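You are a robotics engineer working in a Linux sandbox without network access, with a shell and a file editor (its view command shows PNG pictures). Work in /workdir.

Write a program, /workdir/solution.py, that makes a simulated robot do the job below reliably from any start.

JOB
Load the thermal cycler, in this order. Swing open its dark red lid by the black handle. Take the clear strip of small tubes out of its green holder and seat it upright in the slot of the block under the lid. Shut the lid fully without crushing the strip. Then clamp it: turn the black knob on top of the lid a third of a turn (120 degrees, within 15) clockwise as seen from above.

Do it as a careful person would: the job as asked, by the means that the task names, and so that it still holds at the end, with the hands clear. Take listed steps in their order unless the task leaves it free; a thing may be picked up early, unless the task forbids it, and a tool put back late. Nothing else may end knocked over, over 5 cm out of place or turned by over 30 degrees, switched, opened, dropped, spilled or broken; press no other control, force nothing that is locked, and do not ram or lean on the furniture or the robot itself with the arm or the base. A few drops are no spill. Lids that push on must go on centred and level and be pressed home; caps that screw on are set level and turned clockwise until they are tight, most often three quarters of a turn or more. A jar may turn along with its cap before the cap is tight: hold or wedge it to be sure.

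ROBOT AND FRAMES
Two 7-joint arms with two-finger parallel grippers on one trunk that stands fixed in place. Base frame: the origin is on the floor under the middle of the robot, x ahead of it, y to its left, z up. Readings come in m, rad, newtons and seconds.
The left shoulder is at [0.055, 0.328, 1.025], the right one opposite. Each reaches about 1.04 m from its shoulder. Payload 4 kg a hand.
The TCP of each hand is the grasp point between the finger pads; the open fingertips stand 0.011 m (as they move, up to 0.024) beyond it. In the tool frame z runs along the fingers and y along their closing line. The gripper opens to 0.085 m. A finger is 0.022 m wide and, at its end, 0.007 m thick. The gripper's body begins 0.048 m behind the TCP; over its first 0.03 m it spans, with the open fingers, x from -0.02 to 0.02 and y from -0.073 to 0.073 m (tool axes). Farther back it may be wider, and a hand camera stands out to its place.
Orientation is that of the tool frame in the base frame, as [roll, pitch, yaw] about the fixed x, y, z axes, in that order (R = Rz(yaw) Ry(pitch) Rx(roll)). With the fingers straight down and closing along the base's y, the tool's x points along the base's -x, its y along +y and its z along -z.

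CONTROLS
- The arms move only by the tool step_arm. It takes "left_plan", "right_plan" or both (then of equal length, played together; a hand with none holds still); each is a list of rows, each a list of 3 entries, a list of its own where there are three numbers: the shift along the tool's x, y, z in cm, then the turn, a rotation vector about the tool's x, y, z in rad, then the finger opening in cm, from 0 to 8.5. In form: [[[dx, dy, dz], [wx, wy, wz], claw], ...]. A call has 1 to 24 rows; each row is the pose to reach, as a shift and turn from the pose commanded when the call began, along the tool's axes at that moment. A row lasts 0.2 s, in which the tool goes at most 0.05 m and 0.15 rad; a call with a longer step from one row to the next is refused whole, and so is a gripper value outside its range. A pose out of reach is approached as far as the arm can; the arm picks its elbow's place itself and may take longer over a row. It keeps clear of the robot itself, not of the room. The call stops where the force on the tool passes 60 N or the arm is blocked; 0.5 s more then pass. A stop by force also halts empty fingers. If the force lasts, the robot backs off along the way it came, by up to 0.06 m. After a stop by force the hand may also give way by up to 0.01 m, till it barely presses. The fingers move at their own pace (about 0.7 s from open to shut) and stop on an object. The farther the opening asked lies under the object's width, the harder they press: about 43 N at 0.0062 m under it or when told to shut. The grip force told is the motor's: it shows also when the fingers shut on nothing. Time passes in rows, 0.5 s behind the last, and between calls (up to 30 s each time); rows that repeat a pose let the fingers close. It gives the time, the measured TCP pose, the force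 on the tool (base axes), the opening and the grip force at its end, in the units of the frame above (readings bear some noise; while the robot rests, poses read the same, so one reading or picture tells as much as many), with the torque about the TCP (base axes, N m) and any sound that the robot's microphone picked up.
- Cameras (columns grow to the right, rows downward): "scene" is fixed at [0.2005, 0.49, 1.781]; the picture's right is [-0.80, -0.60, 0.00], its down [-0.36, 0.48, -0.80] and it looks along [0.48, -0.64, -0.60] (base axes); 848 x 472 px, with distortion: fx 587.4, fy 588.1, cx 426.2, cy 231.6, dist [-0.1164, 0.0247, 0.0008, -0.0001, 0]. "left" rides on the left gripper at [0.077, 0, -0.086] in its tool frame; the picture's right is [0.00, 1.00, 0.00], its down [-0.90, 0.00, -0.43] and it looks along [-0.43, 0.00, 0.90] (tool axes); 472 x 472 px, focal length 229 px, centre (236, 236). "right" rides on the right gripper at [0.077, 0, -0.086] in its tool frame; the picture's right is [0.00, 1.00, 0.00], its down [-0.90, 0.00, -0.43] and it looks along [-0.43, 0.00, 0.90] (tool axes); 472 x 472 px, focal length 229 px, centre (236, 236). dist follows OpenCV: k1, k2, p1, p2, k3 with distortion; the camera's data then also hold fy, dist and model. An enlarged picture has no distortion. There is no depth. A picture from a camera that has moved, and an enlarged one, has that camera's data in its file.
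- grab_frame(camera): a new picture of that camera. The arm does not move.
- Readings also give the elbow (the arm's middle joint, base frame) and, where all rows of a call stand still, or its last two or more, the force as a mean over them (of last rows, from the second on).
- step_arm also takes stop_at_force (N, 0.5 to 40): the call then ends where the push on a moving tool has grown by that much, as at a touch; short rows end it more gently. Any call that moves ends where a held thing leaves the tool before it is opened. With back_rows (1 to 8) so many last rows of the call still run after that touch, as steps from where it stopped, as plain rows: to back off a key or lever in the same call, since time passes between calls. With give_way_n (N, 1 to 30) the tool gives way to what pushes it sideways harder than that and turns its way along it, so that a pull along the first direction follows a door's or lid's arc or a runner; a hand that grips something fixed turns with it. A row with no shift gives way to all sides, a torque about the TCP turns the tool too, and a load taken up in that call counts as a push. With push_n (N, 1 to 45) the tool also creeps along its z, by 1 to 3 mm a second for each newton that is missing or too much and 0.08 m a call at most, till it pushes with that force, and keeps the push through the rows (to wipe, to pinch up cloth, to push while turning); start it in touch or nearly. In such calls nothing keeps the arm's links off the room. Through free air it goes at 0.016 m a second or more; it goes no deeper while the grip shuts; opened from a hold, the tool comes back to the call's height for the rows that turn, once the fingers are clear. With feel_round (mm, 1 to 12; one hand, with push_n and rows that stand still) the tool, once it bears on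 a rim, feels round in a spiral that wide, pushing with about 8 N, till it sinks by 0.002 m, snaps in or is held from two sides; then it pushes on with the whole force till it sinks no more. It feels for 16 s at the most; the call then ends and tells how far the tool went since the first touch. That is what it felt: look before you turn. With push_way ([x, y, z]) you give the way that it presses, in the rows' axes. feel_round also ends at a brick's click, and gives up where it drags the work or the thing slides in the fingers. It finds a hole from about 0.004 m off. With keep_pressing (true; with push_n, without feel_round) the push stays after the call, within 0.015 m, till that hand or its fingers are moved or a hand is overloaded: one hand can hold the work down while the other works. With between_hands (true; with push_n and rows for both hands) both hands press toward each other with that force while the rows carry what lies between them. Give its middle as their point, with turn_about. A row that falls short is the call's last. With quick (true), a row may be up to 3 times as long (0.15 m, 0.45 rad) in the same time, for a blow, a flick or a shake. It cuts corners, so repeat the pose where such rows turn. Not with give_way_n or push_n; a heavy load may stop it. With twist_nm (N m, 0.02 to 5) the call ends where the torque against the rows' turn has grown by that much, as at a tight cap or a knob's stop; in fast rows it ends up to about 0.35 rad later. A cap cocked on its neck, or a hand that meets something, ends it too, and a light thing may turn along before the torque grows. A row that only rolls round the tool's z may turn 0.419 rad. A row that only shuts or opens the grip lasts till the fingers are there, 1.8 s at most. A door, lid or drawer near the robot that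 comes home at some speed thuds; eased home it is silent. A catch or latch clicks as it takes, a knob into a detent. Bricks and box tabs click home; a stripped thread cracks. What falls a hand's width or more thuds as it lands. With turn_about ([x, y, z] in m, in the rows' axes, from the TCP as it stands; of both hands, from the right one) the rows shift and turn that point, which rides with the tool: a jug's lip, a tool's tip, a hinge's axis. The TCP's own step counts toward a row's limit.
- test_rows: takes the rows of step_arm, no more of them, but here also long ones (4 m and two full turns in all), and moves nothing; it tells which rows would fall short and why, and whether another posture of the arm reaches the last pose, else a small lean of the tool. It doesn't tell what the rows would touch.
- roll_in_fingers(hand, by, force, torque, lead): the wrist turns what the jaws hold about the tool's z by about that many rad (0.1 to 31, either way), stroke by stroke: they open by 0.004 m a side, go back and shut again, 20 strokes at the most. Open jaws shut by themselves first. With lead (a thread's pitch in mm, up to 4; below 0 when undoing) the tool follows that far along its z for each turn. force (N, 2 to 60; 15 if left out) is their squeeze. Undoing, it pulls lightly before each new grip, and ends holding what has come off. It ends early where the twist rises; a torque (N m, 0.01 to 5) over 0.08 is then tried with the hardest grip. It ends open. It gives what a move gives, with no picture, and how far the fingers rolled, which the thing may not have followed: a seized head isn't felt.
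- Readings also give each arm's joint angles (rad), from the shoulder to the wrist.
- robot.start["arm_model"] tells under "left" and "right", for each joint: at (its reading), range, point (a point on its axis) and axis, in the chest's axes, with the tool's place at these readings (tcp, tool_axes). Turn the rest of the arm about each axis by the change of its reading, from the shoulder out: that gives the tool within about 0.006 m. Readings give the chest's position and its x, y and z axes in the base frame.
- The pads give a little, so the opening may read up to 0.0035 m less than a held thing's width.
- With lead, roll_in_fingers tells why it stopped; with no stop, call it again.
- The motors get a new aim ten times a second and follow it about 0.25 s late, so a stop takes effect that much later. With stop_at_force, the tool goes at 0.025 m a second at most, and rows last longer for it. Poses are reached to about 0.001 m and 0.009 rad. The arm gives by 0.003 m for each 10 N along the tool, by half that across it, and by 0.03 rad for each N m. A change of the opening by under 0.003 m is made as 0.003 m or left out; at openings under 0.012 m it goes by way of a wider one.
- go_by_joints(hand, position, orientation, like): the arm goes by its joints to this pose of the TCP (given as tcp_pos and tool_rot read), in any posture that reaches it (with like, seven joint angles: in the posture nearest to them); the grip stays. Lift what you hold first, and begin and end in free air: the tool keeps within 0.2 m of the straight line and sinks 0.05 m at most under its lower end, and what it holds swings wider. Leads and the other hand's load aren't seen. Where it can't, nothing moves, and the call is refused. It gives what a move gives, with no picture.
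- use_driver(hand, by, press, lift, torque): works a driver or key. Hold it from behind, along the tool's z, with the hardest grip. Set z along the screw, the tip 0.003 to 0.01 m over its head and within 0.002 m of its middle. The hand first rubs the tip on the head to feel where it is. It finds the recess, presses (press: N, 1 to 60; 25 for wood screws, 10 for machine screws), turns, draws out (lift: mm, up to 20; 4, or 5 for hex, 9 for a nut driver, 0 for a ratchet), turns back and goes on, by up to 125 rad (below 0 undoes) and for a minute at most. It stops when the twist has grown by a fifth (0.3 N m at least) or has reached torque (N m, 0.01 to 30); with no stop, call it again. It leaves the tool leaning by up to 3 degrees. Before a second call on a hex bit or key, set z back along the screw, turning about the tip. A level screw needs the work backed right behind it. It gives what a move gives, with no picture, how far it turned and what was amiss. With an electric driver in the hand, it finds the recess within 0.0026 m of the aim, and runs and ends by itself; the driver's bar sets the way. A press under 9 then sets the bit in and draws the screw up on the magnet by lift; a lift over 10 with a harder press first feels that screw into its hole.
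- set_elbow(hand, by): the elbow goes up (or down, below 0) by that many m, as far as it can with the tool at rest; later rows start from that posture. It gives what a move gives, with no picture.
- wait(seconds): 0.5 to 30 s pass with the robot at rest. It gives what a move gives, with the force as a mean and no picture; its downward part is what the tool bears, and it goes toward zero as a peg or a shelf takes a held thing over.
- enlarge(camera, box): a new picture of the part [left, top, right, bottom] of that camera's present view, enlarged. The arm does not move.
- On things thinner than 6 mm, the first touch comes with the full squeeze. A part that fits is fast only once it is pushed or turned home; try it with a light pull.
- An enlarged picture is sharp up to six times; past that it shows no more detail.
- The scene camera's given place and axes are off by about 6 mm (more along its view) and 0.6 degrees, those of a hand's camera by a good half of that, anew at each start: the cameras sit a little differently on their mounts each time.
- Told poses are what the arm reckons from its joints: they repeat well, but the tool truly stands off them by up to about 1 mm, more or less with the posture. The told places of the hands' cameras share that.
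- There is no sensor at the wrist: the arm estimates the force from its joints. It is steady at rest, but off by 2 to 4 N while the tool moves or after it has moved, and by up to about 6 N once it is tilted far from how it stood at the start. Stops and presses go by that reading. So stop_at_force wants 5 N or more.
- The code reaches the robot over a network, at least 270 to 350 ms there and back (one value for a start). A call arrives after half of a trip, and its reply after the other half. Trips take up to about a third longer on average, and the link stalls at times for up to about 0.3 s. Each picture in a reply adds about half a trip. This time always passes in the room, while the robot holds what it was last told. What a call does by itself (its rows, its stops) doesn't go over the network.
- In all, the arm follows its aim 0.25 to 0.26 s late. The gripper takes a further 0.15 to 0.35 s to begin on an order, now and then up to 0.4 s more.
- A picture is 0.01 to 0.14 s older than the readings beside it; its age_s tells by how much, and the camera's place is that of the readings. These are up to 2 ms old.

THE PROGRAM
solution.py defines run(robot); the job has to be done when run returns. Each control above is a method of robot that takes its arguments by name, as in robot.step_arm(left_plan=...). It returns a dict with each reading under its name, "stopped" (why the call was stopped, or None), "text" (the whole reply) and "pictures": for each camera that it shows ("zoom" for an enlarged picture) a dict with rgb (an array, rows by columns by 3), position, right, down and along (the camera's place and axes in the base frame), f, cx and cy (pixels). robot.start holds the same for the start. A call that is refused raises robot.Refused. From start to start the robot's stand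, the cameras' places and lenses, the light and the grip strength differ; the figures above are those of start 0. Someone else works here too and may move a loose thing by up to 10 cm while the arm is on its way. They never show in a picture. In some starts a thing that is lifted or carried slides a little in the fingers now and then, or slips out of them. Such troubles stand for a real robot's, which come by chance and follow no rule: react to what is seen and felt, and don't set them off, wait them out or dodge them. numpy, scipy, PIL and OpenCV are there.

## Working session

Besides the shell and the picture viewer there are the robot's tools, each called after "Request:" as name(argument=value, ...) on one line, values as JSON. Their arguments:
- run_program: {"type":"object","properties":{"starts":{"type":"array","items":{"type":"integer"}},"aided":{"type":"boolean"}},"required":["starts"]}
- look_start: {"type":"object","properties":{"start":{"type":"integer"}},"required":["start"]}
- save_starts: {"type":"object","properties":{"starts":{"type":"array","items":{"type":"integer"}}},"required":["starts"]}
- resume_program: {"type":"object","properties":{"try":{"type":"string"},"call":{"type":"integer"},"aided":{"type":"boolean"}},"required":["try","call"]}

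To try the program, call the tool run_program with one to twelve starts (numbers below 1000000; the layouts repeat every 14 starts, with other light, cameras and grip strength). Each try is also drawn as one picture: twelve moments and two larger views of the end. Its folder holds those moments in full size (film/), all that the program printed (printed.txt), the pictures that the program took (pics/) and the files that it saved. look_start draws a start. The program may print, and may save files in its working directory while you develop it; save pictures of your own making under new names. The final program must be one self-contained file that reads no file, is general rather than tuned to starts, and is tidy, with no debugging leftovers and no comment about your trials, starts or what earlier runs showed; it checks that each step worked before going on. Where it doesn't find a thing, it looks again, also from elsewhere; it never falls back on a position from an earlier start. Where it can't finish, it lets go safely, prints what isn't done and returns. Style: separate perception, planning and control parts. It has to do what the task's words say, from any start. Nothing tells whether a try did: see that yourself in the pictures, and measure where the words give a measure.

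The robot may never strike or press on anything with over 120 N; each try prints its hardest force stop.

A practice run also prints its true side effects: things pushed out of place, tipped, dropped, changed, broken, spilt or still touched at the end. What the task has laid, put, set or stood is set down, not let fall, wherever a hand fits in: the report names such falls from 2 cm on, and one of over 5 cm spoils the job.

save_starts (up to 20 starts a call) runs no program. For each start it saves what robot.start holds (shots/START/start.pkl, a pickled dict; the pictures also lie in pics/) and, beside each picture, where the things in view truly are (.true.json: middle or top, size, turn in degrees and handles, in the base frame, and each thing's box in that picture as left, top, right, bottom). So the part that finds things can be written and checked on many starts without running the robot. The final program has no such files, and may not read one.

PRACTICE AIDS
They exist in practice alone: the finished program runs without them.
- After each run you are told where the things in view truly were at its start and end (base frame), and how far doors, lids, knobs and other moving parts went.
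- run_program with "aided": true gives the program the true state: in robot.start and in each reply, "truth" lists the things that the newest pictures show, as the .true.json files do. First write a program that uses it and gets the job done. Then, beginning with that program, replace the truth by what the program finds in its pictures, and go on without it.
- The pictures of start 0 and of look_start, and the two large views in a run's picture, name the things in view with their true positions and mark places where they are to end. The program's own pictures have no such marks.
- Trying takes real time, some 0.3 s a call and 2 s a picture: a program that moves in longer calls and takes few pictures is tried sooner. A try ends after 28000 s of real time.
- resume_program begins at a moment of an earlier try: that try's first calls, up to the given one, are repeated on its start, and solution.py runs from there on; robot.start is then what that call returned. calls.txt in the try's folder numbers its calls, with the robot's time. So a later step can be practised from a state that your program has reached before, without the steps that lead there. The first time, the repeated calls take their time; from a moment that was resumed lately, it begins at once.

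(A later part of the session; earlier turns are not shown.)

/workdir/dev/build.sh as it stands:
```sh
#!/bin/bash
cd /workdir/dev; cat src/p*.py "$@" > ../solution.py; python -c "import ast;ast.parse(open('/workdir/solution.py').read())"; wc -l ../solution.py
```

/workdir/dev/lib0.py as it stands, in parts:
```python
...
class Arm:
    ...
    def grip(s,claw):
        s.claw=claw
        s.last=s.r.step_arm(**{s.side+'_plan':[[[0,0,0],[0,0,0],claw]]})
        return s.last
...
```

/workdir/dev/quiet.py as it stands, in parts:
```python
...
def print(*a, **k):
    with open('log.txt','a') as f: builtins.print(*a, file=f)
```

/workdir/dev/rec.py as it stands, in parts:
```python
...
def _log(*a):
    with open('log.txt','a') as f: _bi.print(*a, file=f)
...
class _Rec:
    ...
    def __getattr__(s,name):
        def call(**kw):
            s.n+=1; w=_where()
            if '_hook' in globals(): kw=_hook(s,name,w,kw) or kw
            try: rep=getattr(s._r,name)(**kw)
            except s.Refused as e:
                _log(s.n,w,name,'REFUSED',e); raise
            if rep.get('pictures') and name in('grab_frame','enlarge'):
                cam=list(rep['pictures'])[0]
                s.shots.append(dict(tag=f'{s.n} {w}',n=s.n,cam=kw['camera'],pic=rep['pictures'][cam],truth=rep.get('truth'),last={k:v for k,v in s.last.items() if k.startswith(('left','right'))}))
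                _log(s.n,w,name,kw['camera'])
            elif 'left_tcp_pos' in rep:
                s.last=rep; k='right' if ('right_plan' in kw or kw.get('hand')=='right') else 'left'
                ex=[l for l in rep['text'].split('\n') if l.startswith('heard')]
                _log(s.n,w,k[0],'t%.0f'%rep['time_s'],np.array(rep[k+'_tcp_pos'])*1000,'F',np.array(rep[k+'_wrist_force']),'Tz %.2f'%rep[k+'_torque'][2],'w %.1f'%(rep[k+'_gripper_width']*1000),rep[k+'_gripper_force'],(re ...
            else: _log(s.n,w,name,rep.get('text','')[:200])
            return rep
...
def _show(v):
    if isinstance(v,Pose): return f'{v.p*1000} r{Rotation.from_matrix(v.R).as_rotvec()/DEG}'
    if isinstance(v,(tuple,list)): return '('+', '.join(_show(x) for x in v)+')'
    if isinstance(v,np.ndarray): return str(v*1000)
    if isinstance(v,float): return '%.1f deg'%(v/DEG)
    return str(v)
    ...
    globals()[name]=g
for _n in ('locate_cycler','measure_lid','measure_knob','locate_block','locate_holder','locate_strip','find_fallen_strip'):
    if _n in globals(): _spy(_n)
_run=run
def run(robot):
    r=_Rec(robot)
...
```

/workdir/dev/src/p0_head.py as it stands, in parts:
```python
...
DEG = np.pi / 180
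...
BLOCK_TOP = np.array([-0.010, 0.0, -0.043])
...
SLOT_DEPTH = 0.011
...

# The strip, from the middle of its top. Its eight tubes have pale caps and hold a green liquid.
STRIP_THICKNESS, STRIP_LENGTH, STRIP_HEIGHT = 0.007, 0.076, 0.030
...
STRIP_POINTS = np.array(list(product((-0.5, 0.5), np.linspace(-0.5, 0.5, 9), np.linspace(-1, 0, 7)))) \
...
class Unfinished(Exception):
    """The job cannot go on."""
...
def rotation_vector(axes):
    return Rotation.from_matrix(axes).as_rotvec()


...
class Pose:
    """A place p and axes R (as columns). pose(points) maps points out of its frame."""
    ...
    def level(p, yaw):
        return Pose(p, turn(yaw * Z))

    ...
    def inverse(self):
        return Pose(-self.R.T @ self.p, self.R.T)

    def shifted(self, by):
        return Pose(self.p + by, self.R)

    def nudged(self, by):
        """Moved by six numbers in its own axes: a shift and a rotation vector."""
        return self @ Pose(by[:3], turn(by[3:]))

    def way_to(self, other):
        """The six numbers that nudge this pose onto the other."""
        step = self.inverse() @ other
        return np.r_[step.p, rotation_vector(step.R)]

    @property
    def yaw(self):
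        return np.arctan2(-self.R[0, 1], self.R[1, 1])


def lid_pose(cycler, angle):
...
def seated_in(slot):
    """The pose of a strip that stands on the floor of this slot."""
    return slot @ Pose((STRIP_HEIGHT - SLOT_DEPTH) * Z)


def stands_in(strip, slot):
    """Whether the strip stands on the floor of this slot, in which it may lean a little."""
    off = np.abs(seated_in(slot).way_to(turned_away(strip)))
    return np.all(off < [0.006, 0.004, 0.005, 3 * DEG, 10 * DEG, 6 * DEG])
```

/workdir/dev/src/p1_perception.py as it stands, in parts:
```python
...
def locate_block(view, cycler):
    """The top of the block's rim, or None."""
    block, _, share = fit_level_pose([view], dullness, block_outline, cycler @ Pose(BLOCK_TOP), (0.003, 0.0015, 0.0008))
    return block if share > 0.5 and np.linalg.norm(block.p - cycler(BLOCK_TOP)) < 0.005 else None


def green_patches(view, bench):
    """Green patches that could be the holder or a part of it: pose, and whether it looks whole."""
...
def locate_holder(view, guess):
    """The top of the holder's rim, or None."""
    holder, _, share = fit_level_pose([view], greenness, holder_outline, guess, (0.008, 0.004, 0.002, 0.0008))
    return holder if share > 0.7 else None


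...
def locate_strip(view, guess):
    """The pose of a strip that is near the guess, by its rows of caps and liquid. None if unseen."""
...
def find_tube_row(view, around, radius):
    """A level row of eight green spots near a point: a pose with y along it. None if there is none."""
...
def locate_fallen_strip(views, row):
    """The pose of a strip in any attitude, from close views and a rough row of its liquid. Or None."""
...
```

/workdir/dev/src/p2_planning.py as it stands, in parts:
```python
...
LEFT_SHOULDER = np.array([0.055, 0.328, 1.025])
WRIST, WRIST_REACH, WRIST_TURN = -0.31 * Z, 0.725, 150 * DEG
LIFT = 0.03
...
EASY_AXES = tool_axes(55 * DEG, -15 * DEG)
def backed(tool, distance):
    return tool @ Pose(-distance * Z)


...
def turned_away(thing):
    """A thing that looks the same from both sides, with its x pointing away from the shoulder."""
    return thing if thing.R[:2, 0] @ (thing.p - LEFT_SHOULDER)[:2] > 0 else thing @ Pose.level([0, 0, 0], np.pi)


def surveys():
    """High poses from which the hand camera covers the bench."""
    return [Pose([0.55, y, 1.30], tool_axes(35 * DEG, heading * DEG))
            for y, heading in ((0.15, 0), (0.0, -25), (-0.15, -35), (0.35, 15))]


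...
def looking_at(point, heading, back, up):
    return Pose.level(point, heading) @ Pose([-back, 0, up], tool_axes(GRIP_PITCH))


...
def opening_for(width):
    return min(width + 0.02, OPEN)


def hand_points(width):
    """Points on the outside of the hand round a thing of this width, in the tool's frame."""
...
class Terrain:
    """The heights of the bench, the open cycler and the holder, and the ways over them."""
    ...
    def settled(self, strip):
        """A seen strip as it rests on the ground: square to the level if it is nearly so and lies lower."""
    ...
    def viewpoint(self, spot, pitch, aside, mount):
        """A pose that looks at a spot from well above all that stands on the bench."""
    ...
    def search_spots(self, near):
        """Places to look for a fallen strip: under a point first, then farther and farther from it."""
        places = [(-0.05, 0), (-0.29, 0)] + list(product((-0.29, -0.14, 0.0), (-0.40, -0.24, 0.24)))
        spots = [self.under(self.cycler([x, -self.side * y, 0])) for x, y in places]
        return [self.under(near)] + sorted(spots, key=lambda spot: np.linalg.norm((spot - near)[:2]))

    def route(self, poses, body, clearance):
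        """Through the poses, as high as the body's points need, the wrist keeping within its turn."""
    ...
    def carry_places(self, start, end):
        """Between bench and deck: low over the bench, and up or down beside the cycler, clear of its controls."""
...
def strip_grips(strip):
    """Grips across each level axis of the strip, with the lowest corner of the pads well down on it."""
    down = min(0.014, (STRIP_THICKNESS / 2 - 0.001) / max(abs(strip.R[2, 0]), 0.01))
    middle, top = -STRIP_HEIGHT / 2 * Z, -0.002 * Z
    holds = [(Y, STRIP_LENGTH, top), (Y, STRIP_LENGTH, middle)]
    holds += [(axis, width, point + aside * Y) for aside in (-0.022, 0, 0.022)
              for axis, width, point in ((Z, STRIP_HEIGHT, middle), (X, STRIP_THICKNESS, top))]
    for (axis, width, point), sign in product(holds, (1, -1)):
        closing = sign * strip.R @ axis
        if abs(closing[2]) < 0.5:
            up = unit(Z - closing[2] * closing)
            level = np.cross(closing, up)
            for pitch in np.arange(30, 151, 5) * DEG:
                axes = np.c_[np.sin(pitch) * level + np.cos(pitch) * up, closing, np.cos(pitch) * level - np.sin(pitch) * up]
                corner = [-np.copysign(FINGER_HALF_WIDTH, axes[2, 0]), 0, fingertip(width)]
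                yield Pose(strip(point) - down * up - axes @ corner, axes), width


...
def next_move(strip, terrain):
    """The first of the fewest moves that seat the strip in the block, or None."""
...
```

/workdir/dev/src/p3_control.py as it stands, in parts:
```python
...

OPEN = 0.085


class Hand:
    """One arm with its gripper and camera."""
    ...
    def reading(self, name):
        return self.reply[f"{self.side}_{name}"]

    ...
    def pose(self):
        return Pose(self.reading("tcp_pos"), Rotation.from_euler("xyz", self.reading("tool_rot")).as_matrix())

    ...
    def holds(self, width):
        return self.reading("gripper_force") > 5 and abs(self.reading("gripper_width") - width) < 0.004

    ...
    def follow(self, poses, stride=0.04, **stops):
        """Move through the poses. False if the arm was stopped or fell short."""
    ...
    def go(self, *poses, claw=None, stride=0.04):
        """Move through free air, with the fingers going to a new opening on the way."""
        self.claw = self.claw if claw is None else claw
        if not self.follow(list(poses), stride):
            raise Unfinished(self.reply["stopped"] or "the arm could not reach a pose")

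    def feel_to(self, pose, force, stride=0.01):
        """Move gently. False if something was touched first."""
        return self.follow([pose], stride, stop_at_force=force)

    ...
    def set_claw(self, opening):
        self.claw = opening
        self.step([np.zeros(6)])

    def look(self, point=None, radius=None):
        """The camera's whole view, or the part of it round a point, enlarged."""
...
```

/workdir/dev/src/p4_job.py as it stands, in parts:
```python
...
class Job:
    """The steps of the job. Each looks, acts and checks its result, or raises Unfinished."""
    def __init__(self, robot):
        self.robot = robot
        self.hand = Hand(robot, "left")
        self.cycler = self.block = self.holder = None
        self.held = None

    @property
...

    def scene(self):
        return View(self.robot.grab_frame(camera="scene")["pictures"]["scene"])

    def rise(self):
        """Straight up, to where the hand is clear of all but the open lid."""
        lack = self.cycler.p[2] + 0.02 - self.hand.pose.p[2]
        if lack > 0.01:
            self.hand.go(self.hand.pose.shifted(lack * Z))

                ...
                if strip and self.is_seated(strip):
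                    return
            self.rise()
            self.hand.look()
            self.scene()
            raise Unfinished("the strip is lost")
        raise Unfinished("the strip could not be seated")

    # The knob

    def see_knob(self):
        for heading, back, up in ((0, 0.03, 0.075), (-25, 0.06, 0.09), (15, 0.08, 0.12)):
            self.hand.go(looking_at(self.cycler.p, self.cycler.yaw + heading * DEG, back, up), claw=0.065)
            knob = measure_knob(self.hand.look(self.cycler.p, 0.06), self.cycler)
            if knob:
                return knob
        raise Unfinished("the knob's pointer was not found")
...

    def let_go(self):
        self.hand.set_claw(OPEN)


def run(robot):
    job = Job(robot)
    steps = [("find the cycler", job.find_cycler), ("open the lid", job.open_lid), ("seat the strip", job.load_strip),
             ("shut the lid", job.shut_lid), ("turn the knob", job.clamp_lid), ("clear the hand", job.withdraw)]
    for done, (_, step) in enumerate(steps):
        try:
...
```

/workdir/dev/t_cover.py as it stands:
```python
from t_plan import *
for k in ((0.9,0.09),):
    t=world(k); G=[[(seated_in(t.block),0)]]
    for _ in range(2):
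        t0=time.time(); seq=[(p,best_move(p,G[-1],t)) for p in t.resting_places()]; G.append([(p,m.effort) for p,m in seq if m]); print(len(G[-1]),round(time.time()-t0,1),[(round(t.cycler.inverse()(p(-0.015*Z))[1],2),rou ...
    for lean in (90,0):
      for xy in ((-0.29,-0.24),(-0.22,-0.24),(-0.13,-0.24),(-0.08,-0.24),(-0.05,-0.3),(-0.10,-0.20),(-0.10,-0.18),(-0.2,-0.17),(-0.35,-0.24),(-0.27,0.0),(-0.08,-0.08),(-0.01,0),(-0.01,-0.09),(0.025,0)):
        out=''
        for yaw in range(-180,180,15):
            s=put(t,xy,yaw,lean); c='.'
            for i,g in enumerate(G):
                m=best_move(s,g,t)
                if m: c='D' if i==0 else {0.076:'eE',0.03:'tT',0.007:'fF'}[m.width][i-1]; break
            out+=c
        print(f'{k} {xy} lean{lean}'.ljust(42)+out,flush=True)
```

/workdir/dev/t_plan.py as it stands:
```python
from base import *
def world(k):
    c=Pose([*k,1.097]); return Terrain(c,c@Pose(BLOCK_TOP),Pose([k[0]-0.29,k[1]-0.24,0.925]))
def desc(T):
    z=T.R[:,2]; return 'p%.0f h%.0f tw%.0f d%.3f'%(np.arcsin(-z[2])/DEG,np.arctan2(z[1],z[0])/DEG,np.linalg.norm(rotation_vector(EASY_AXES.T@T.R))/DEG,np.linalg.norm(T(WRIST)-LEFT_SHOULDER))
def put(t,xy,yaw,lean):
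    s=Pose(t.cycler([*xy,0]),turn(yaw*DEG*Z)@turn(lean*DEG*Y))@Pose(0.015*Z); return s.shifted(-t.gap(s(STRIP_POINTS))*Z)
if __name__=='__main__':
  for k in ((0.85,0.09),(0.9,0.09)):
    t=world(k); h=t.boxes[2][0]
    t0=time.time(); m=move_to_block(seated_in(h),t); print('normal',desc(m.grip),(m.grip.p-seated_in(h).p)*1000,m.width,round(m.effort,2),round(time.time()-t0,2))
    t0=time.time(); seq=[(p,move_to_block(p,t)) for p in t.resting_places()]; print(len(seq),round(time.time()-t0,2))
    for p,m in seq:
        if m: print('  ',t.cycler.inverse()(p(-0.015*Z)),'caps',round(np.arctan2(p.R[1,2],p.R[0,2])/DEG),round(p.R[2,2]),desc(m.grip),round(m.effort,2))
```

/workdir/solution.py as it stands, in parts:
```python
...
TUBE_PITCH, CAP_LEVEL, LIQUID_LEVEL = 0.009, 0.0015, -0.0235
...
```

```bash
cd /workdir/dev; python - <<'E'
p='src/p3_control.py'; s=open(p).read()
s=s.replace('''
OPEN = 0.085

''','''
''',1).replace("control\n\n\nclass","control\n\nclass")
open(p,'w').write(s)

p='src/p4_job.py'; s=open(p).read()
s=s.replace('''        self.cycler = self.block = self.holder = None
        self.held = None
''','''        self.cycler = self.block = self.holder = None
        self.held = self.width = None  # The strip's pose in the tool's frame, and its width between the fingers.
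''')
s=s.replace('''    def scene(self):''','''    @property
    def terrain(self):
        return Terrain(self.cycler, self.block, self.holder)

    def scene(self):''')
a=s.index('    # The strip'); b=s.index('    # The knob')
new='''    # Finding the strip

    def travel(self, pose, claw=OPEN):
        """Take the empty hand to a pose, over the open cycler and the holder."""
        self.hand.go(*self.terrain.route([self.hand.pose, pose], hand_points(OPEN), 0.02), claw=claw)

    def find_block(self):
        slot = self.cycler(BLOCK_TOP)
        for heading, back, up in ((0, 0.08, 0.10), (-20, 0.06, 0.07), (20, 0.10, 0.12)):
            self.hand.go(looking_at(slot, self.cycler.yaw + heading * DEG, back, up), claw=OPEN)
            block = locate_block(self.hand.look(slot, 0.075), self.cycler)
            if block:
                self.hand.go(self.hand.pose.shifted(-0.12 * self.cycler.R[:, 0]))
                return block
        raise Unfinished("the block was not found")

    def see_holder_near(self, point):
        """The holder's pose if it is whole in view from over this point, else None."""
        self.rise()
        self.hand.go(looking_at(np.r_[point[:2], self.bench], 0, 0.05, 0.20), claw=OPEN)
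        for guess, whole in green_patches(self.hand.look(), self.bench):
            holder = whole and locate_holder(self.hand.look(guess.p, 0.085), guess)
            if holder:
                return turned_away(holder)
        return None

    def find_holder(self):
        def views():
            yield self.hand.look()
            yield self.scene()
            for survey in surveys():
                self.rise()
                self.hand.go(survey)
                yield self.hand.look()

        for view in views():
            for patch, _ in green_patches(view, self.bench)[:2]:
                holder = self.see_holder_near(patch.p)
                if holder:
                    return holder
        raise Unfinished("the green holder was not found")

    def strip_in_holder(self):
        """Go close over the holder, which may have been moved meanwhile. The strip's pose, or None."""
        for _ in range(5):
            self.travel(looking_at(self.holder.p, self.holder.yaw, 0.005, 0.065))
            view = self.hand.look(self.holder.p, 0.075)
            expected, seen = self.holder, locate_holder(view, self.holder)
            self.holder = seen or self.see_holder_near(expected.p) or self.find_holder()
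            if np.linalg.norm(self.holder.p - expected.p) < 0.004:
                return locate_strip(view, seated_in(self.holder))
        raise Unfinished("the green holder does not stay in one place")

    def strip_on_block(self):
        """The pose of a strip that stands in the block's slot or on its rim, or None."""
        for back, up in ((0.0, 0.06), (0.03, 0.08)):
            self.travel(looking_at(self.block.p, self.block.yaw, back, up))
            view = self.hand.look(self.block.p, 0.07)
            for height in (0, SLOT_DEPTH):
                strip = locate_strip(view, seated_in(self.block).shifted(height * Z))
                if strip:
                    return strip
        return None

    def strip_near(self, spot):
        """The pose of a strip that lies or stands in the open near this spot, or None."""
        hand, terrain = self.hand, self.terrain
        self.travel(terrain.viewpoint(spot, 45 * DEG, 10 * DEG, hand.mount))
        row = find_tube_row(hand.look(spot, 0.14), spot + 0.008 * Z, 0.16)
        if row is None:
            return None
        views = [hand.look(row.p, 0.065)]
        for aside in (40, -20):
            self.travel(terrain.viewpoint(row.p, 25 * DEG, aside * DEG, hand.mount))
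            views.append(hand.look(row.p, 0.065))
        strip = locate_fallen_strip(views, row)
        return strip and terrain.settled(strip)

    def find_strip(self, near):
        """Search from a point outward. At the block and the holder, look into their slots too."""
        slots = [(self.block, self.strip_on_block), (self.holder, self.strip_in_holder)]
        for spot in self.terrain.search_spots(near):
            strip = self.strip_near(spot)
            for slot, look_into in slots:
                point, reach = (spot, 0.08) if strip is None else (strip.p, 0.03)
                if np.linalg.norm((point - slot.p)[:2]) < reach and (strip is None or is_upright(strip)):
                    strip = look_into() or strip
            if strip:
                return strip
        raise Unfinished("the strip was not found")

    # Moving the strip

    def still_holds(self):
        if not self.hand.holds(self.width):
            self.held = None
        return self.held is not None

    def see_held(self):
        """Note how the strip sits in the fingers now."""
        expected = self.hand.pose @ self.held
        strip = locate_strip(self.hand.look(expected.p, 0.06), expected)
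        if strip:
            slide = expected.way_to(strip)
            if abs(slide[4]) < 7 * DEG:
                slide[3:] /= 2  # Glints on the clear strip blur small turns.
            self.held = self.held.nudged(slide)

    def pick_up(self, strip, grip, width):
        """Take the strip and lift it clear. False if it is not in the fingers then."""
        hand = self.hand
        self.width = width
        self.travel(grip.shifted(LIFT * Z), opening_for(width))
        in_place = hand.feel_to(grip, 6)
        if in_place and stands_in(strip, self.holder):
            seen = locate_strip(hand.look(strip.p, 0.06), strip)
            in_place = seen and np.linalg.norm(seen.p - strip.p) < 0.003
        if in_place:
            hand.set_claw(width - 0.004)
            self.held = hand.pose.inverse() @ strip
        hand.follow([hand.pose.shifted(LIFT * Z)], stride=0.01)
        return self.still_holds()

    def carry_to(self, goal):
        """Bring the held strip to a pose. False if it is lost on the way."""
        hand, terrain = self.hand, self.terrain
        start = hand.pose @ self.held
        places = [Pose(place, goal.R) for place in terrain.carry_places(start.p, goal.p)]
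        poses = [pose @ self.held.inverse() for pose in (start, *places, goal)]
        body = np.r_[hand_points(self.width), self.held(STRIP_POINTS)]
        arrived = hand.follow(terrain.route(poses, body, 0.012))
        if self.still_holds() and not arrived:
            raise Unfinished(hand.reply["stopped"] or "the arm could not carry the strip on")
        return self.still_holds()

    def release(self):
        self.hand.set_claw(opening_for(self.width))
        self.held = None
        self.hand.go(self.hand.pose.shifted(LIFT * Z), stride=0.01)

    def put_down(self, goal):
        """Lower the held strip onto a level place till it touches, and let go."""
        if self.carry_to(goal.shifted(0.015 * Z)):
            self.hand.feel_to(self.hand.pose.shifted(-0.022 * Z), 5, stride=0.002)
            self.release()

    def seat(self, goal):
        """Lower the held strip into the slot, feeling for it to both sides, and let go. False if it is lost."""
        hand = self.hand

        def holding_at(aside, height):
            return goal @ Pose([aside, 0, height]) @ self.held.inverse()

        self.see_held()
        if not self.carry_to(goal.shifted(LIFT * Z)):
            return False
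        self.see_held()
        for aside in (0, 0.002, -0.002, 0.004, -0.004):
            hand.follow([holding_at(aside, 0.02)])
            if not self.still_holds():
                return False
            self.see_held()
            hand.follow([holding_at(aside, 0.015)])
            hand.feel_to(holding_at(aside, -0.003), 6, stride=0.002)
            if goal.inverse()((hand.pose @ self.held).p)[2] < SLOT_DEPTH / 2:
                break
        self.release()
        return True

    def load_strip(self):
        """Bring the strip into the block from wherever it is, by way of new grips if it has slipped or fallen."""
        self.block = self.find_block()
        self.holder = self.find_holder()
        strip = self.strip_in_holder() or self.find_strip(self.holder.p)
        for _ in range(12):
            move = next_move(strip, self.terrain)
            if move is None:
                raise Unfinished("the strip lies where the hand cannot take it")
            released_in_block = False
            if self.pick_up(strip, move.grip, move.width):
                if stands_in(move.goal, self.block):
                    released_in_block = self.seat(move.goal)
                else:
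                    self.put_down(move.goal)
            strip = released_in_block and self.strip_on_block() or self.find_strip(self.hand.pose.p)
            if stands_in(strip, self.block):
                return
        raise Unfinished("the strip could not be seated")

'''
s=s[:a]+new+s[b:]
s=s.replace('''    def let_go(self):
        self.hand.set_claw(OPEN)
''','''    def let_go(self):
        """Set down a held strip, open the fingers and draw them back."""
        hand = self.hand
        if self.held is not None and self.still_holds():
            height = self.terrain.gap((hand.pose @ self.held)(STRIP_POINTS))
            hand.feel_to(hand.pose.shifted(-(height + 0.005) * Z), 5, stride=0.004)
        hand.set_claw(opening_for(hand.reading("gripper_width")))
        hand.feel_to(backed(hand.pose, 0.05), 10)
''')
open(p,'w').write(s)
p='src/p0_head.py'; s=open(p).read()
a=s.index('def stands_in')
s=s[:a]+'''def is_upright(strip):
    return strip.R[2, 2] > np.cos(25 * DEG)


def stands_in(strip, slot):
    """Whether the strip stands on the floor of this slot, either way round. It may lean a little there."""
    ways = [seated_in(slot @ Pose.level([0, 0, 0], flip)).way_to(strip) for flip in (0, np.pi)]
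    return any(np.all(np.abs(way) < [0.006, 0.004, 0.005, 3 * DEG, 10 * DEG, 6 * DEG]) for way in ways)


'''
open(p,'w').write(s)
E
cat > hook.py <<'E'

# ---- development only: let the strip go at some point of a carry
_H=dict(rng=None,drops=0,lift=None)
def _hook(rec,name,where,kw):
    if _H['rng'] is None:
        _H['rng']=np.random.default_rng(int(abs(rec.start['pictures']['scene']['position'][0])*1e5)+_SEED)
        _H['at']=_H['rng'].uniform(*_WHEN)
    if name!='step_arm' or 'left_plan' not in kw or _H['drops']>=_DROPS or not where.endswith('carry_to'): return
    plan=kw['left_plan']; P=np.array([[0,0,0]]+[r[0] for r in plan])/100
    d=np.cumsum(np.linalg.norm(np.diff(P,axis=0),axis=1))
    if d[-1]<_H['at']: _H['at']-=d[-1]; return
    row=int(np.argmax(d>=_H['at']))
    kw['left_plan']=[[r[0],r[1],r[2] if i<row-2 else 8.5] for i,r in enumerate(plan[:row+1])]
    _log('##### DROP at row',row,'of',len(plan))
    _H['drops']+=1; _H['at']=_H['rng'].uniform(*_WHEN)
    return kw
E
python - <<'E'
p='/workdir/dev/rec.py'; s=open(p).read()
s=s.replace("'find_fallen_strip')","'find_tube_row','locate_fallen_strip','next_move')")
s=s.replace('''    if isinstance(v,(tuple,list))''','''    if isinstance(v,Move): return f'MOVE w{v.width} e{v.effort:.2f} grip {v.grip.p*1000} z{v.grip.R[:,2]} x{v.grip.R[:,0]} goal {v.goal.p*1000} up{v.goal.R[:,2]}'
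    if isinstance(v,(tuple,list))''')
s=s.replace('''                _log(s.n,w,name,kw['camera'])''','''                tr=[(t['centre'],t['yaw'],t['tilt']) for t in rep.get('truth') or [] if t['name']=='reaction tube strip']
                _log(s.n,w,name,kw['camera'],*tr)''')
s=s.replace("_run=run\n","""_settled=Terrain.settled
def _s2(self,st):
    r=_settled(self,st); _log('     = settled middle',r(-0.015*Z)*1000,'up',np.round(r.R[:,2],2).tolist(),'from',st(-0.015*Z)*1000,np.round(st.R[:,2],2).tolist()); return r
Terrain.settled=_s2
_run=run
""")
open(p,'w').write(s)
E
cat > e7.py <<'E'

_SEED,_WHEN,_DROPS=0,(0.0,0.5),1
def _stop(self): raise Unfinished('dev end')
Job.shut_lid=_stop
E
./build.sh rec.py hook.py e7.py; cat lg
```

```text
1249 ../solution.py
#!/bin/bash
# lg run from to
awk -v a=${2:-0} -v b=${3:-9999} '{if($1+0>0)n=$1+0; if(n>=a&&n<=b)print}' /workdir/runs/$1/log.txt | cut -c1-175 | sed 's/find_cycler/FC/;s/open_lid/OL/;s/load_strip/LS/;s/shut_lid/SL/;s/clamp_lid/CL/'
```

Request:
run_program(starts=[2,3,4], aided=true)

```text
start 2: the program crashed; ended at 65 s after 30 calls; force stops 0; side effects: none; picture: runs/011_start2/film.png
truly, at the start (base frame, m): cycler lid middle [0.899, 0.14, 1.078], turned to -0.0 degrees (shut 0.0, open 95.0); reaction tube strip middle [0.61, -0.1, 0.929], turned -90.0 degrees; cycler clamp knob middle [0.9, 0.14, 1.108], turned to 0.0 degrees (shut 0.0, open 120.0); cuvette middle [0.64, 0.346, 0.939], turned -90.0 degrees; cuvette middle [0.64, 0.382, 0.939], turned -90.0 degrees; cuvette middle [0.64, 0.418, 0.939], turned -90.0 degrees; cuvette rack middle [0.64, 0.4, 0.921], turned -90.0 degrees; cuvette middle [0.64, 0.454, 0.939], turned -90.0 degrees; cycler cycles dial middle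 [0.693, 0.22, 0.981], turned to 0.0 degrees (shut 0.0, open 120.0); strip holder middle [0.61, -0.1, 0.917], turned -90.0 degrees; gel tank volts dial middle [0.77, -0.425, 0.985], turned to 0.0 degrees (shut 0.0, open 120.0); photometer power switch middle [0.696, 0.58, 0.97], turned to 7.0 degrees (shut -7.0, open 7.0); gel tank lid middle [0.795, -0.3, 0.976], turned to -0.0 degrees (shut 0.0, open 105.0)
truly, at the end (base frame, m): cycler lid middle [1.022, 0.14, 1.168], turned to 77.4 degrees (shut 0.0, open 95.0); reaction tube strip middle [0.61, -0.1, 0.929], turned -90.0 degrees; cycler block top [0.89, 0.14, 1.043], turned -90.0 degrees; strip holder middle [0.61, -0.1, 0.917], turned -90.0 degrees; cycler power switch middle [0.703, 0.042, 0.983], turned to 7.0 degrees (shut -7.0, open 7.0); cycler stop button middle [0.702, 0.095, 0.98], slid to -0.0 (shut 0.0, open 0.004); cycler start button middle [0.702, 0.145, 0.98], slid to -0.0 (shut 0.0, open 0.004); gel tank lid middle [0.795, -0.3, 0.976], turned to -0.0 degrees (shut 0.0, open 105.0); gel bench top drawer middle [0.771, -0.1, 0.753], slid to 0.0 (shut 0.0, open 0.4); glass beaker middle [0.9, -0.11, 0.965], turned -90.0 degrees; cycler cycles dial middle [0.693, 0.22, 0.981], turned to 0.0 degrees (shut 0.0, open 120.0); gel tank volts dial middle [0.77, -0.425, 0.985], turned to 0.0 degrees (shut 0.0, open 120.0); thermal cycler middle [0.86, 0.14, 0.982], turned -90.0 degrees; electrophoresis tank middle [0.8, -0.4, 0.941], turned -90.0 degrees; gel tank run button middle [0.77, -0.49, 0.978], slid to -0.0 (shut 0.0, open 0.004); gel tray middle [0.64, -0.66, 0.925], turned -90.0 degrees
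truly, parts that move: cycler lid turns from 0 (shut) to 95 (open) degrees: -0 at the start, -0 to 77.4 on the way, 77.4 at the end; cycler clamp knob turns from 0 (shut) to 120 (open) degrees: 0 at the start, 0 to 0 on the way, 0 at the end; cycler cycles dial turns from 0 (shut) to 120 (open) degrees: 0 at the start, 0 to 0 on the way, 0 at the end; gel tank volts dial turns from 0 (shut) to 120 (open) degrees: 0 at the start, 0 to 0 on the way, 0 at the end; photometer power switch turns from -7 (shut) to 7 (open) degrees: 7 at the start, 7 to 7 on the way, 7 at the end; gel tank lid turns from 0 (shut) to 105 (open) degrees: -0 at the start, -0 to -0 on the way, -0 at the end; cycler power switch turns from -7 (shut) to 7 (open) degrees: 7 at the start, 7 to 7 on the way, 7 at the end; cycler start button slides from 0 (shut) to 4 (open) mm: -0 at the start, -0 to -0 on the way, -0 at the end
Traceback (most recent call last):
  File "solution.py", line 1228, in run
    try: _run(r)
         ~~~~^^^
  File "solution.py", line 1167, in run
    step()
    ~~~~^^
  File "solution.py", line 1106, in load_strip
    if self.pick_up(strip, move.grip, move.width):
       ~~~~~~~~~~~~^^^^^^^^^^^^^^^^^^^^^^^^^^^^^^
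  File "solution.py", line 1039, in pick_up
    self.travel(grip.shifted(LIFT * Z), opening_for(width))
    ~~~~~~~~~~~^^^^^^^^^^^^^^^^^^^^^^^^^^^^^^^^^^^^^^^^^^^^
  File "solution.py", line 931, in travel
    self.hand.go(*self.terrain.route([self.hand.pose, pose], hand_points(OPEN), 0.02), claw=claw)
                  ~~~~~~~~~~~~~~~~~~^^^^^^^^^^^^^^^^^^^^^^^^^^^^^^^^^^^^^^^^^^^^^^^^^
  File "solution.py", line 680, in route
    keys = [np.r_[pose.p, rotation_vector(EASY_AXES.T @ pose.R)] for pose in poses]
                          ~~~~~~~~~~~~~~~^^^^^^^^^^^^^^^^^^^^^^
  File "solution.py", line 51, in rotation_vector
    return Rotation.from_matrix(axes).as_rotvec()
           ~~~~~~~~~~~~~~~~~~~~^^^^^^
  File "scipy/spatial/transform/_rotation.pyx", line 1143, in scipy.spatial.transform._rotation.Rotation.from_matrix
ValueError: Non-positive determinant (left-handed or null coordinate frame) in rotation matrix 0: [[ 0.9 -0.2  0.4]
 [-0.1 -1.  -0.2]
 [-0.4 -0.1  0.9]].

start 3: the program crashed; ended at 63 s after 30 calls; force stops 0; side effects: none; picture: runs/011_start3/film.png
truly, at the start (base frame, m): cycler lid middle [0.849, 0.09, 1.078], turned to -0.0 degrees (shut 0.0, open 95.0); reaction tube strip middle [0.56, -0.15, 0.929], turned -90.0 degrees; cycler clamp knob middle [0.85, 0.09, 1.108], turned to 0.0 degrees (shut 0.0, open 120.0); cuvette middle [0.59, 0.332, 0.939], turned -90.0 degrees; cuvette middle [0.59, 0.368, 0.939], turned -90.0 degrees; cuvette middle [0.59, 0.296, 0.939], turned -90.0 degrees; cuvette middle [0.59, 0.404, 0.939], turned -90.0 degrees; cuvette rack middle [0.59, 0.35, 0.921], turned -90.0 degrees; strip holder middle [0.56, -0.15, 0.917], turned -90.0 degrees; cycler cycles dial middle [0.643,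 0.17, 0.981], turned to 0.0 degrees (shut 0.0, open 120.0); cycler start button middle [0.652, 0.095, 0.98], slid to -0.0 (shut 0.0, open 0.004); gel tank volts dial middle [0.72, -0.475, 0.985], turned to 0.0 degrees (shut 0.0, open 120.0); gel tank lid middle [0.745, -0.35, 0.976], turned to -0.0 degrees (shut 0.0, open 105.0); cycler stop button middle [0.652, 0.045, 0.98], slid to -0.0 (shut 0.0, open 0.004); gel tank run button middle [0.72, -0.54, 0.978], slid to -0.0 (shut 0.0, open 0.004)
truly, at the end (base frame, m): cycler lid middle [0.971, 0.09, 1.168], turned to 76.9 degrees (shut 0.0, open 95.0); reaction tube strip middle [0.56, -0.15, 0.929], turned -90.0 degrees; cycler block top [0.84, 0.09, 1.043], turned -90.0 degrees; cycler clamp knob middle [1.0, 0.09, 1.173], turned to 0.0 degrees (shut 0.0, open 120.0); strip holder middle [0.56, -0.15, 0.917], turned -90.0 degrees; cycler power switch middle [0.653, -0.008, 0.983], turned to 7.0 degrees (shut -7.0, open 7.0); cycler stop button middle [0.652, 0.045, 0.98], slid to -0.0 (shut 0.0, open 0.004); cycler start button middle [0.652, 0.095, 0.98], slid to -0.0 (shut 0.0, open 0.004); gel tank lid middle [0.745, -0.35, 0.976], turned to -0.0 degrees (shut 0.0, open 105.0); gel bench top drawer middle [0.721, -0.15, 0.753], slid to 0.0 (shut 0.0, open 0.4); glass beaker middle [0.85, -0.16, 0.965], turned -90.0 degrees; cycler cycles dial middle [0.643, 0.17, 0.981], turned to 0.0 degrees (shut 0.0, open 120.0); gel tank volts dial middle [0.72, -0.475, 0.985], turned to 0.0 degrees (shut 0.0, open 120.0); thermal cycler middle [0.81, 0.09, 0.982], turned -90.0 degrees; electrophoresis tank middle [0.75, -0.45, 0.941], turned -90.0 degrees; gel tray middle [0.59, -0.71, 0.925], turned -90.0 degrees
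truly, parts that move: cycler lid turns from 0 (shut) to 95 (open) degrees: -0 at the start, -0 to 76.9 on the way, 76.9 at the end; cycler clamp knob turns from 0 (shut) to 120 (open) degrees: 0 at the start, 0 to 0 on the way, 0 at the end; cycler cycles dial turns from 0 (shut) to 120 (open) degrees: 0 at the start, 0 to 0 on the way, 0 at the end; cycler start button slides from 0 (shut) to 4 (open) mm: -0 at the start, -0 to -0 on the way, -0 at the end; gel tank volts dial turns from 0 (shut) to 120 (open) degrees: 0 at the start, 0 to 0 on the way, 0 at the end; gel tank lid turns from 0 (shut) to 105 (open) degrees: -0 at the start, -0 to -0 on the way, -0 at the end; cycler stop button slides from 0 (shut) to 4 (open) mm: -0 at the start, -0 to -0 on the way, -0 at the end; gel tank run button slides from 0 (shut) to 4 (open) mm: -0 at the start, -0 to -0 on the way, -0 at the end
Traceback (most recent call last):
  File "solution.py", line 1228, in run
    try: _run(r)
         ~~~~^^^
  File "solution.py", line 1167, in run
    step()
    ~~~~^^
  File "solution.py", line 1106, in load_strip
    if self.pick_up(strip, move.grip, move.width):
       ~~~~~~~~~~~~^^^^^^^^^^^^^^^^^^^^^^^^^^^^^^
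  File "solution.py", line 1039, in pick_up
    self.travel(grip.shifted(LIFT * Z), opening_for(width))
    ~~~~~~~~~~~^^^^^^^^^^^^^^^^^^^^^^^^^^^^^^^^^^^^^^^^^^^^
  File "solution.py", line 931, in travel
    self.hand.go(*self.terrain.route([self.hand.pose, pose], hand_points(OPEN), 0.02), claw=claw)
                  ~~~~~~~~~~~~~~~~~~^^^^^^^^^^^^^^^^^^^^^^^^^^^^^^^^^^^^^^^^^^^^^^^^^
  File "solution.py", line 680, in route
    keys = [np.r_[pose.p, rotation_vector(EASY_AXES.T @ pose.R)] for pose in poses]
                          ~~~~~~~~~~~~~~~^^^^^^^^^^^^^^^^^^^^^^
  File "solution.py", line 51, in rotation_vector
    return Rotation.from_matrix(axes).as_rotvec()
           ~~~~~~~~~~~~~~~~~~~~^^^^^^
  File "scipy/spatial/transform/_rotation.pyx", line 1143, in scipy.spatial.transform._rotation.Rotation.from_matrix
ValueError: Non-positive determinant (left-handed or null coordinate frame) in rotation matrix 0: [[ 0.9 -0.2  0.4]
 [-0.1 -1.  -0.2]
 [-0.4 -0.1  0.9]].

start 4: the program crashed; ended at 62 s after 30 calls; force stops 0; side effects: none; picture: runs/011_start4/film.png
truly, at the start (base frame, m): cycler lid middle [0.899, 0.09, 1.078], turned to -0.0 degrees (shut 0.0, open 95.0); reaction tube strip middle [0.61, -0.15, 0.929], turned -90.0 degrees; cycler clamp knob middle [0.9, 0.09, 1.108], turned to 0.0 degrees (shut 0.0, open 120.0); cuvette middle [0.64, 0.332, 0.939], turned -90.0 degrees; cuvette middle [0.64, 0.368, 0.939], turned -90.0 degrees; cuvette middle [0.64, 0.296, 0.939], turned -90.0 degrees; cuvette middle [0.64, 0.404, 0.939], turned -90.0 degrees; cuvette rack middle [0.64, 0.35, 0.921], turned -90.0 degrees; strip holder middle [0.61, -0.15, 0.917], turned -90.0 degrees; cycler cycles dial middle [0.693, 0.17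, 0.981], turned to 0.0 degrees (shut 0.0, open 120.0); photometer power switch middle [0.696, 0.53, 0.97], turned to 7.0 degrees (shut -7.0, open 7.0); cycler start button middle [0.702, 0.095, 0.98], slid to -0.0 (shut 0.0, open 0.004); gel tank volts dial middle [0.77, -0.475, 0.985], turned to 0.0 degrees (shut 0.0, open 120.0); gel tank lid middle [0.795, -0.35, 0.976], turned to -0.0 degrees (shut 0.0, open 105.0)
truly, at the end (base frame, m): cycler lid middle [1.021, 0.09, 1.168], turned to 76.9 degrees (shut 0.0, open 95.0); reaction tube strip middle [0.61, -0.15, 0.929], turned -90.0 degrees; cycler block top [0.89, 0.09, 1.043], turned -90.0 degrees; strip holder middle [0.61, -0.15, 0.917], turned -90.0 degrees; cycler power switch middle [0.703, -0.008, 0.983], turned to 7.0 degrees (shut -7.0, open 7.0); cycler stop button middle [0.702, 0.045, 0.98], slid to -0.0 (shut 0.0, open 0.004); cycler start button middle [0.702, 0.095, 0.98], slid to -0.0 (shut 0.0, open 0.004); gel tank lid middle [0.795, -0.35, 0.976], turned to -0.0 degrees (shut 0.0, open 105.0); gel bench top drawer middle [0.771, -0.15, 0.753], slid to 0.0 (shut 0.0, open 0.4); glass beaker middle [0.9, -0.16, 0.965], turned -90.0 degrees; cycler cycles dial middle [0.693, 0.17, 0.981], turned to 0.0 degrees (shut 0.0, open 120.0); gel tank volts dial middle [0.77, -0.475, 0.985], turned to 0.0 degrees (shut 0.0, open 120.0); thermal cycler middle [0.86, 0.09, 0.982], turned -90.0 degrees; electrophoresis tank middle [0.8, -0.45, 0.941], turned -90.0 degrees; gel tank run button middle [0.77, -0.54, 0.978], slid to -0.0 (shut 0.0, open 0.004)
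truly, parts that move: cycler lid turns from 0 (shut) to 95 (open) degrees: -0 at the start, -0 to 77 on the way, 76.9 at the end; cycler clamp knob turns from 0 (shut) to 120 (open) degrees: 0 at the start, 0 to 0 on the way, 0 at the end; cycler cycles dial turns from 0 (shut) to 120 (open) degrees: 0 at the start, 0 to 0 on the way, 0 at the end; photometer power switch turns from -7 (shut) to 7 (open) degrees: 7 at the start, 7 to 7 on the way, 7 at the end; cycler start button slides from 0 (shut) to 4 (open) mm: -0 at the start, -0 to -0 on the way, -0 at the end; gel tank volts dial turns from 0 (shut) to 120 (open) degrees: 0 at the start, 0 to 0 on the way, 0 at the end; gel tank lid turns from 0 (shut) to 105 (open) degrees: -0 at the start, -0 to -0 on the way, -0 at the end; cycler stop button slides from 0 (shut) to 4 (open) mm: -0 at the start, -0 to -0 on the way, -0 at the end
Traceback (most recent call last):
  File "solution.py", line 1228, in run
    try: _run(r)
         ~~~~^^^
  File "solution.py", line 1167, in run
    step()
    ~~~~^^
  File "solution.py", line 1106, in load_strip
    if self.pick_up(strip, move.grip, move.width):
       ~~~~~~~~~~~~^^^^^^^^^^^^^^^^^^^^^^^^^^^^^^
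  File "solution.py", line 1039, in pick_up
    self.travel(grip.shifted(LIFT * Z), opening_for(width))
    ~~~~~~~~~~~^^^^^^^^^^^^^^^^^^^^^^^^^^^^^^^^^^^^^^^^^^^^
  File "solution.py", line 931, in travel
    self.hand.go(*self.terrain.route([self.hand.pose, pose], hand_points(OPEN), 0.02), claw=claw)
                  ~~~~~~~~~~~~~~~~~~^^^^^^^^^^^^^^^^^^^^^^^^^^^^^^^^^^^^^^^^^^^^^^^^^
  File "solution.py", line 680, in route
    keys = [np.r_[pose.p, rotation_vector(EASY_AXES.T @ pose.R)] for pose in poses]
                          ~~~~~~~~~~~~~~~^^^^^^^^^^^^^^^^^^^^^^
  File "solution.py", line 51, in rotation_vector
    return Rotation.from_matrix(axes).as_rotvec()
           ~~~~~~~~~~~~~~~~~~~~^^^^^^
  File "scipy/spatial/transform/_rotation.pyx", line 1143, in scipy.spatial.transform._rotation.Rotation.from_matrix
ValueError: Non-positive determinant (left-handed or null coordinate frame) in rotation matrix 0: [[ 0.9 -0.2  0.4]
 [-0.1 -1.  -0.2]
 [-0.4 -0.1  0.9]].
```

```bash
cd /workdir/dev; python - <<'E'
p='src/p2_planning.py'; s=open(p).read()
a=s.index("            level = np.cross(closing, up)"); b=s.index("                corner = [")
s=s[:a]+'''            for pitch in np.arange(30, 151, 5) * DEG:
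                along = np.cos(pitch) * np.cross(closing, up) - np.sin(pitch) * up
                axes = np.c_[np.cross(closing, along), closing, along]
'''+s[b:]
open(p,'w').write(s)
E
python t_cover.py | cut -c1-100
cat > t_route.py <<'E'
import kin
from t_plan import *
rng=np.random.default_rng(0); t=world((0.9,0.09))
q0=np.array([-1.95,-1.37,-1.07,0.9,-1.44,1.03,-0.28])
def chk(rows):
    d=max(np.linalg.norm(r(WRIST)-LEFT_SHOULDER) for r in rows); tw=max(np.linalg.norm(rotation_vector(EASY_AXES.T@r.R)) for r in rows)/DEG
    return 'n%d d%.3f tw%.0f zmax%.3f'%(len(rows),d,tw,max(r.p[2] for r in rows))
for xy,yaw,lean in [((-0.29,-0.24),0,90),((-0.13,-0.24),0,90),((-0.15,-0.24),170,90),((-0.2,-0.24),80,90),((-0.01,0),0,90),((-0.08,-0.08),80,0)]:
    s=put(t,xy,yaw,lean); print(xy,yaw,lean)
    for i in range(4):
        m=next_move(s,t); held=m.grip.inverse()@s
        vp=t.viewpoint(s(LIQUID_LEVEL*Z),25*DEG,-20*DEG,Pose([0.077,0,-0.086],np.c_[[0,1,0],[-.902,0,-.431],[-.431,0,.902]]))
        r0=t.route([vp,m.grip.shifted(LIFT*Z)],hand_points(OPEN),0.02)
        st=s.shifted(LIFT*Z); g=m.goal.shifted(0.02*Z)
        poses=[p@held.inverse() for p in (st,*[Pose(x,g.R) for x in t.carry_places(st.p,g.p)],g)]
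        r1=t.route(poses,np.r_[hand_points(m.width),held(STRIP_POINTS)],0.012)
        print('   w',m.width,desc(m.grip),'->',desc(m.goal@held.inverse()),t.cycler.inverse()(m.goal(-0.015*Z)),'|',chk(r0),'|',chk(r1))
        s=m.goal
        if stands_in(s,t.block): break
E
python t_route.py
```

```text
19 2.1 [(np.float64(-0.02), 105), (np.float64(-0.02), 120), (np.float64(-0.02), -150), (np.float64(-
64 2.2 
(0.9, 0.09) (-0.29, -0.24) lean90         etDtttttteettttttDDDDeee
(0.9, 0.09) (-0.22, -0.24) lean90         ettttttteeeettttttteDeee
(0.9, 0.09) (-0.13, -0.24) lean90         eettttttEEEEEEtttttt.eee
(0.9, 0.09) (-0.08, -0.24) lean90         e..tttt...EEE..tttt...ee
(0.9, 0.09) (-0.05, -0.3) lean90          ...ttt...EEE...ttt...eee
(0.9, 0.09) (-0.1, -0.2) lean90           .e.....t.....E.....t....
(0.9, 0.09) (-0.1, -0.18) lean90          ........................
(0.9, 0.09) (-0.2, -0.17) lean90          .eD...ttt....tt...ttt...
(0.9, 0.09) (-0.35, -0.24) lean90         eeDtttttteteeettttttDeee
(0.9, 0.09) (-0.27, 0.0) lean90           eeDDDttttttEeEttttttDeee
(0.9, 0.09) (-0.08, -0.08) lean90         eetttttttEEEEtttttttDeee
(0.9, 0.09) (-0.01, 0) lean90             eetttttt.EEEEEtttttt.eee
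(0.9, 0.09) (-0.01, -0.09) lean90         .etttttt.EEE..tttttt.eee
(0.9, 0.09) (0.025, 0) lean90             .e.....................e
(0.9, 0.09) (-0.29, -0.24) lean0          DDDffDDDDDDDDDDffDDDDDDD
(0.9, 0.09) (-0.22, -0.24) lean0          DDfffffDDDDDDDfffffDDDDD
(0.9, 0.09) (-0.13, -0.24) lean0          DDffffff.DDDDDffffff.DDD
(0.9, 0.09) (-0.08, -0.24) lean0          D..ffff..DDDD..ffff..DDD
(0.9, 0.09) (-0.05, -0.3) lean0           ...fff...DDD...fff...DDD
(0.9, 0.09) (-0.1, -0.2) lean0            .D.....f.....D.....f....
(0.9, 0.09) (-0.1, -0.18) lean0           ........................
(0.9, 0.09) (-0.2, -0.17) lean0           .....ffff........ffff...
(0.9, 0.09) (-0.35, -0.24) lean0          DDDfDDDDDDDDDDDfDDDDDDDD
(0.9, 0.09) (-0.27, 0.0) lean0            DDDfffffffDDDDDfffffffDD
(0.9, 0.09) (-0.08, -0.08) lean0          DDffffffDDDDDDffffffDDDD
(0.9, 0.09) (-0.01, 0) lean0              DD.fffff.DDDDD.fffff.DDD
(0.9, 0.09) (-0.01, -0.09) lean0          D.ffffff.DDDD.ffffff.DDD
(0.9, 0.09) (0.025, 0) lean0              D...........D...........
(-0.29, -0.24) 0 90
   w 0.03 p30 h-90 tw78 d0.586 -> p30 h15 tw39 d0.424 [-0.3  -0.02 -0.18] | n8 d0.595 tw78 zmax1.054 | n21 d0.594 tw78 zmax1.008
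   w 0.076 p60 h-75 tw130 d0.540 -> p30 h-0 tw29 d0.632 [-0.01  0.   -0.04] | n31 d0.563 tw130 zmax1.054 | n46 d0.684 tw130 zmax1.103
(-0.13, -0.24) 0 90
   w 0.076 p30 h-0 tw29 d0.652 -> p30 h30 tw51 d0.504 [-0.3  -0.02 -0.18] | n12 d0.661 tw49 zmax1.072 | n13 d0.665 tw51 zmax1.047
   w 0.03 p40 h-60 tw47 d0.425 -> p40 h15 tw33 d0.447 [-0.3  -0.02 -0.18] | n9 d0.433 tw47 zmax1.054 | n16 d0.452 tw47 zmax0.965
   w 0.076 p60 h-75 tw130 d0.540 -> p30 h-0 tw29 d0.632 [-0.01  0.   -0.04] | n31 d0.563 tw130 zmax1.054 | n46 d0.684 tw130 zmax1.103
(-0.15, -0.24) 170 90
   w 0.076 p30 h-10 tw25 d0.596 -> p30 h-75 tw65 d0.474 [-0.3  -0.02 -0.18] | n10 d0.606 tw49 zmax1.070 | n14 d0.608 tw65 zmax1.045
   w 0.076 p60 h-75 tw130 d0.540 -> p30 h-0 tw29 d0.632 [-0.01  0.   -0.04] | n31 d0.563 tw130 zmax1.054 | n46 d0.684 tw130 zmax1.103
(-0.2, -0.24) 80 90
   w 0.03 p30 h-10 tw25 d0.550 -> p30 h15 tw39 d0.424 [-0.3  -0.02 -0.18] | n11 d0.554 tw51 zmax1.054 | n12 d0.557 tw39 zmax1.034
   w 0.076 p60 h-75 tw130 d0.540 -> p30 h-0 tw29 d0.632 [-0.01  0.   -0.04] | n31 d0.563 tw130 zmax1.054 | n46 d0.684 tw130 zmax1.103
(-0.01, 0) 0 90
   w 0.076 p30 h-0 tw29 d0.641 -> p30 h30 tw51 d0.504 [-0.3  -0.02 -0.18] | n9 d0.651 tw37 zmax1.167 | n34 d0.816 tw51 zmax1.121
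   w 0.03 p40 h-60 tw47 d0.425 -> p40 h15 tw33 d0.447 [-0.3  -0.02 -0.18] | n9 d0.433 tw47 zmax1.054 | n16 d0.452 tw47 zmax0.965
   w 0.076 p60 h-75 tw130 d0.540 -> p30 h-0 tw29 d0.632 [-0.01  0.   -0.04] | n31 d0.563 tw130 zmax1.054 | n46 d0.684 tw130 zmax1.103
(-0.08, -0.08) 80 0
   w 0.007 p30 h-10 tw25 d0.591 -> p30 h60 tw78 d0.650 [-0.3  -0.02 -0.17] | n8 d0.602 tw41 zmax1.156 | n33 d0.955 tw78 zmax1.113
   w 0.076 p30 h-30 tw29 d0.337 -> p30 h-0 tw29 d0.641 [-0.01  0.   -0.04] | n9 d0.344 tw42 zmax1.057 | n31 d0.691 tw29 zmax1.108
```

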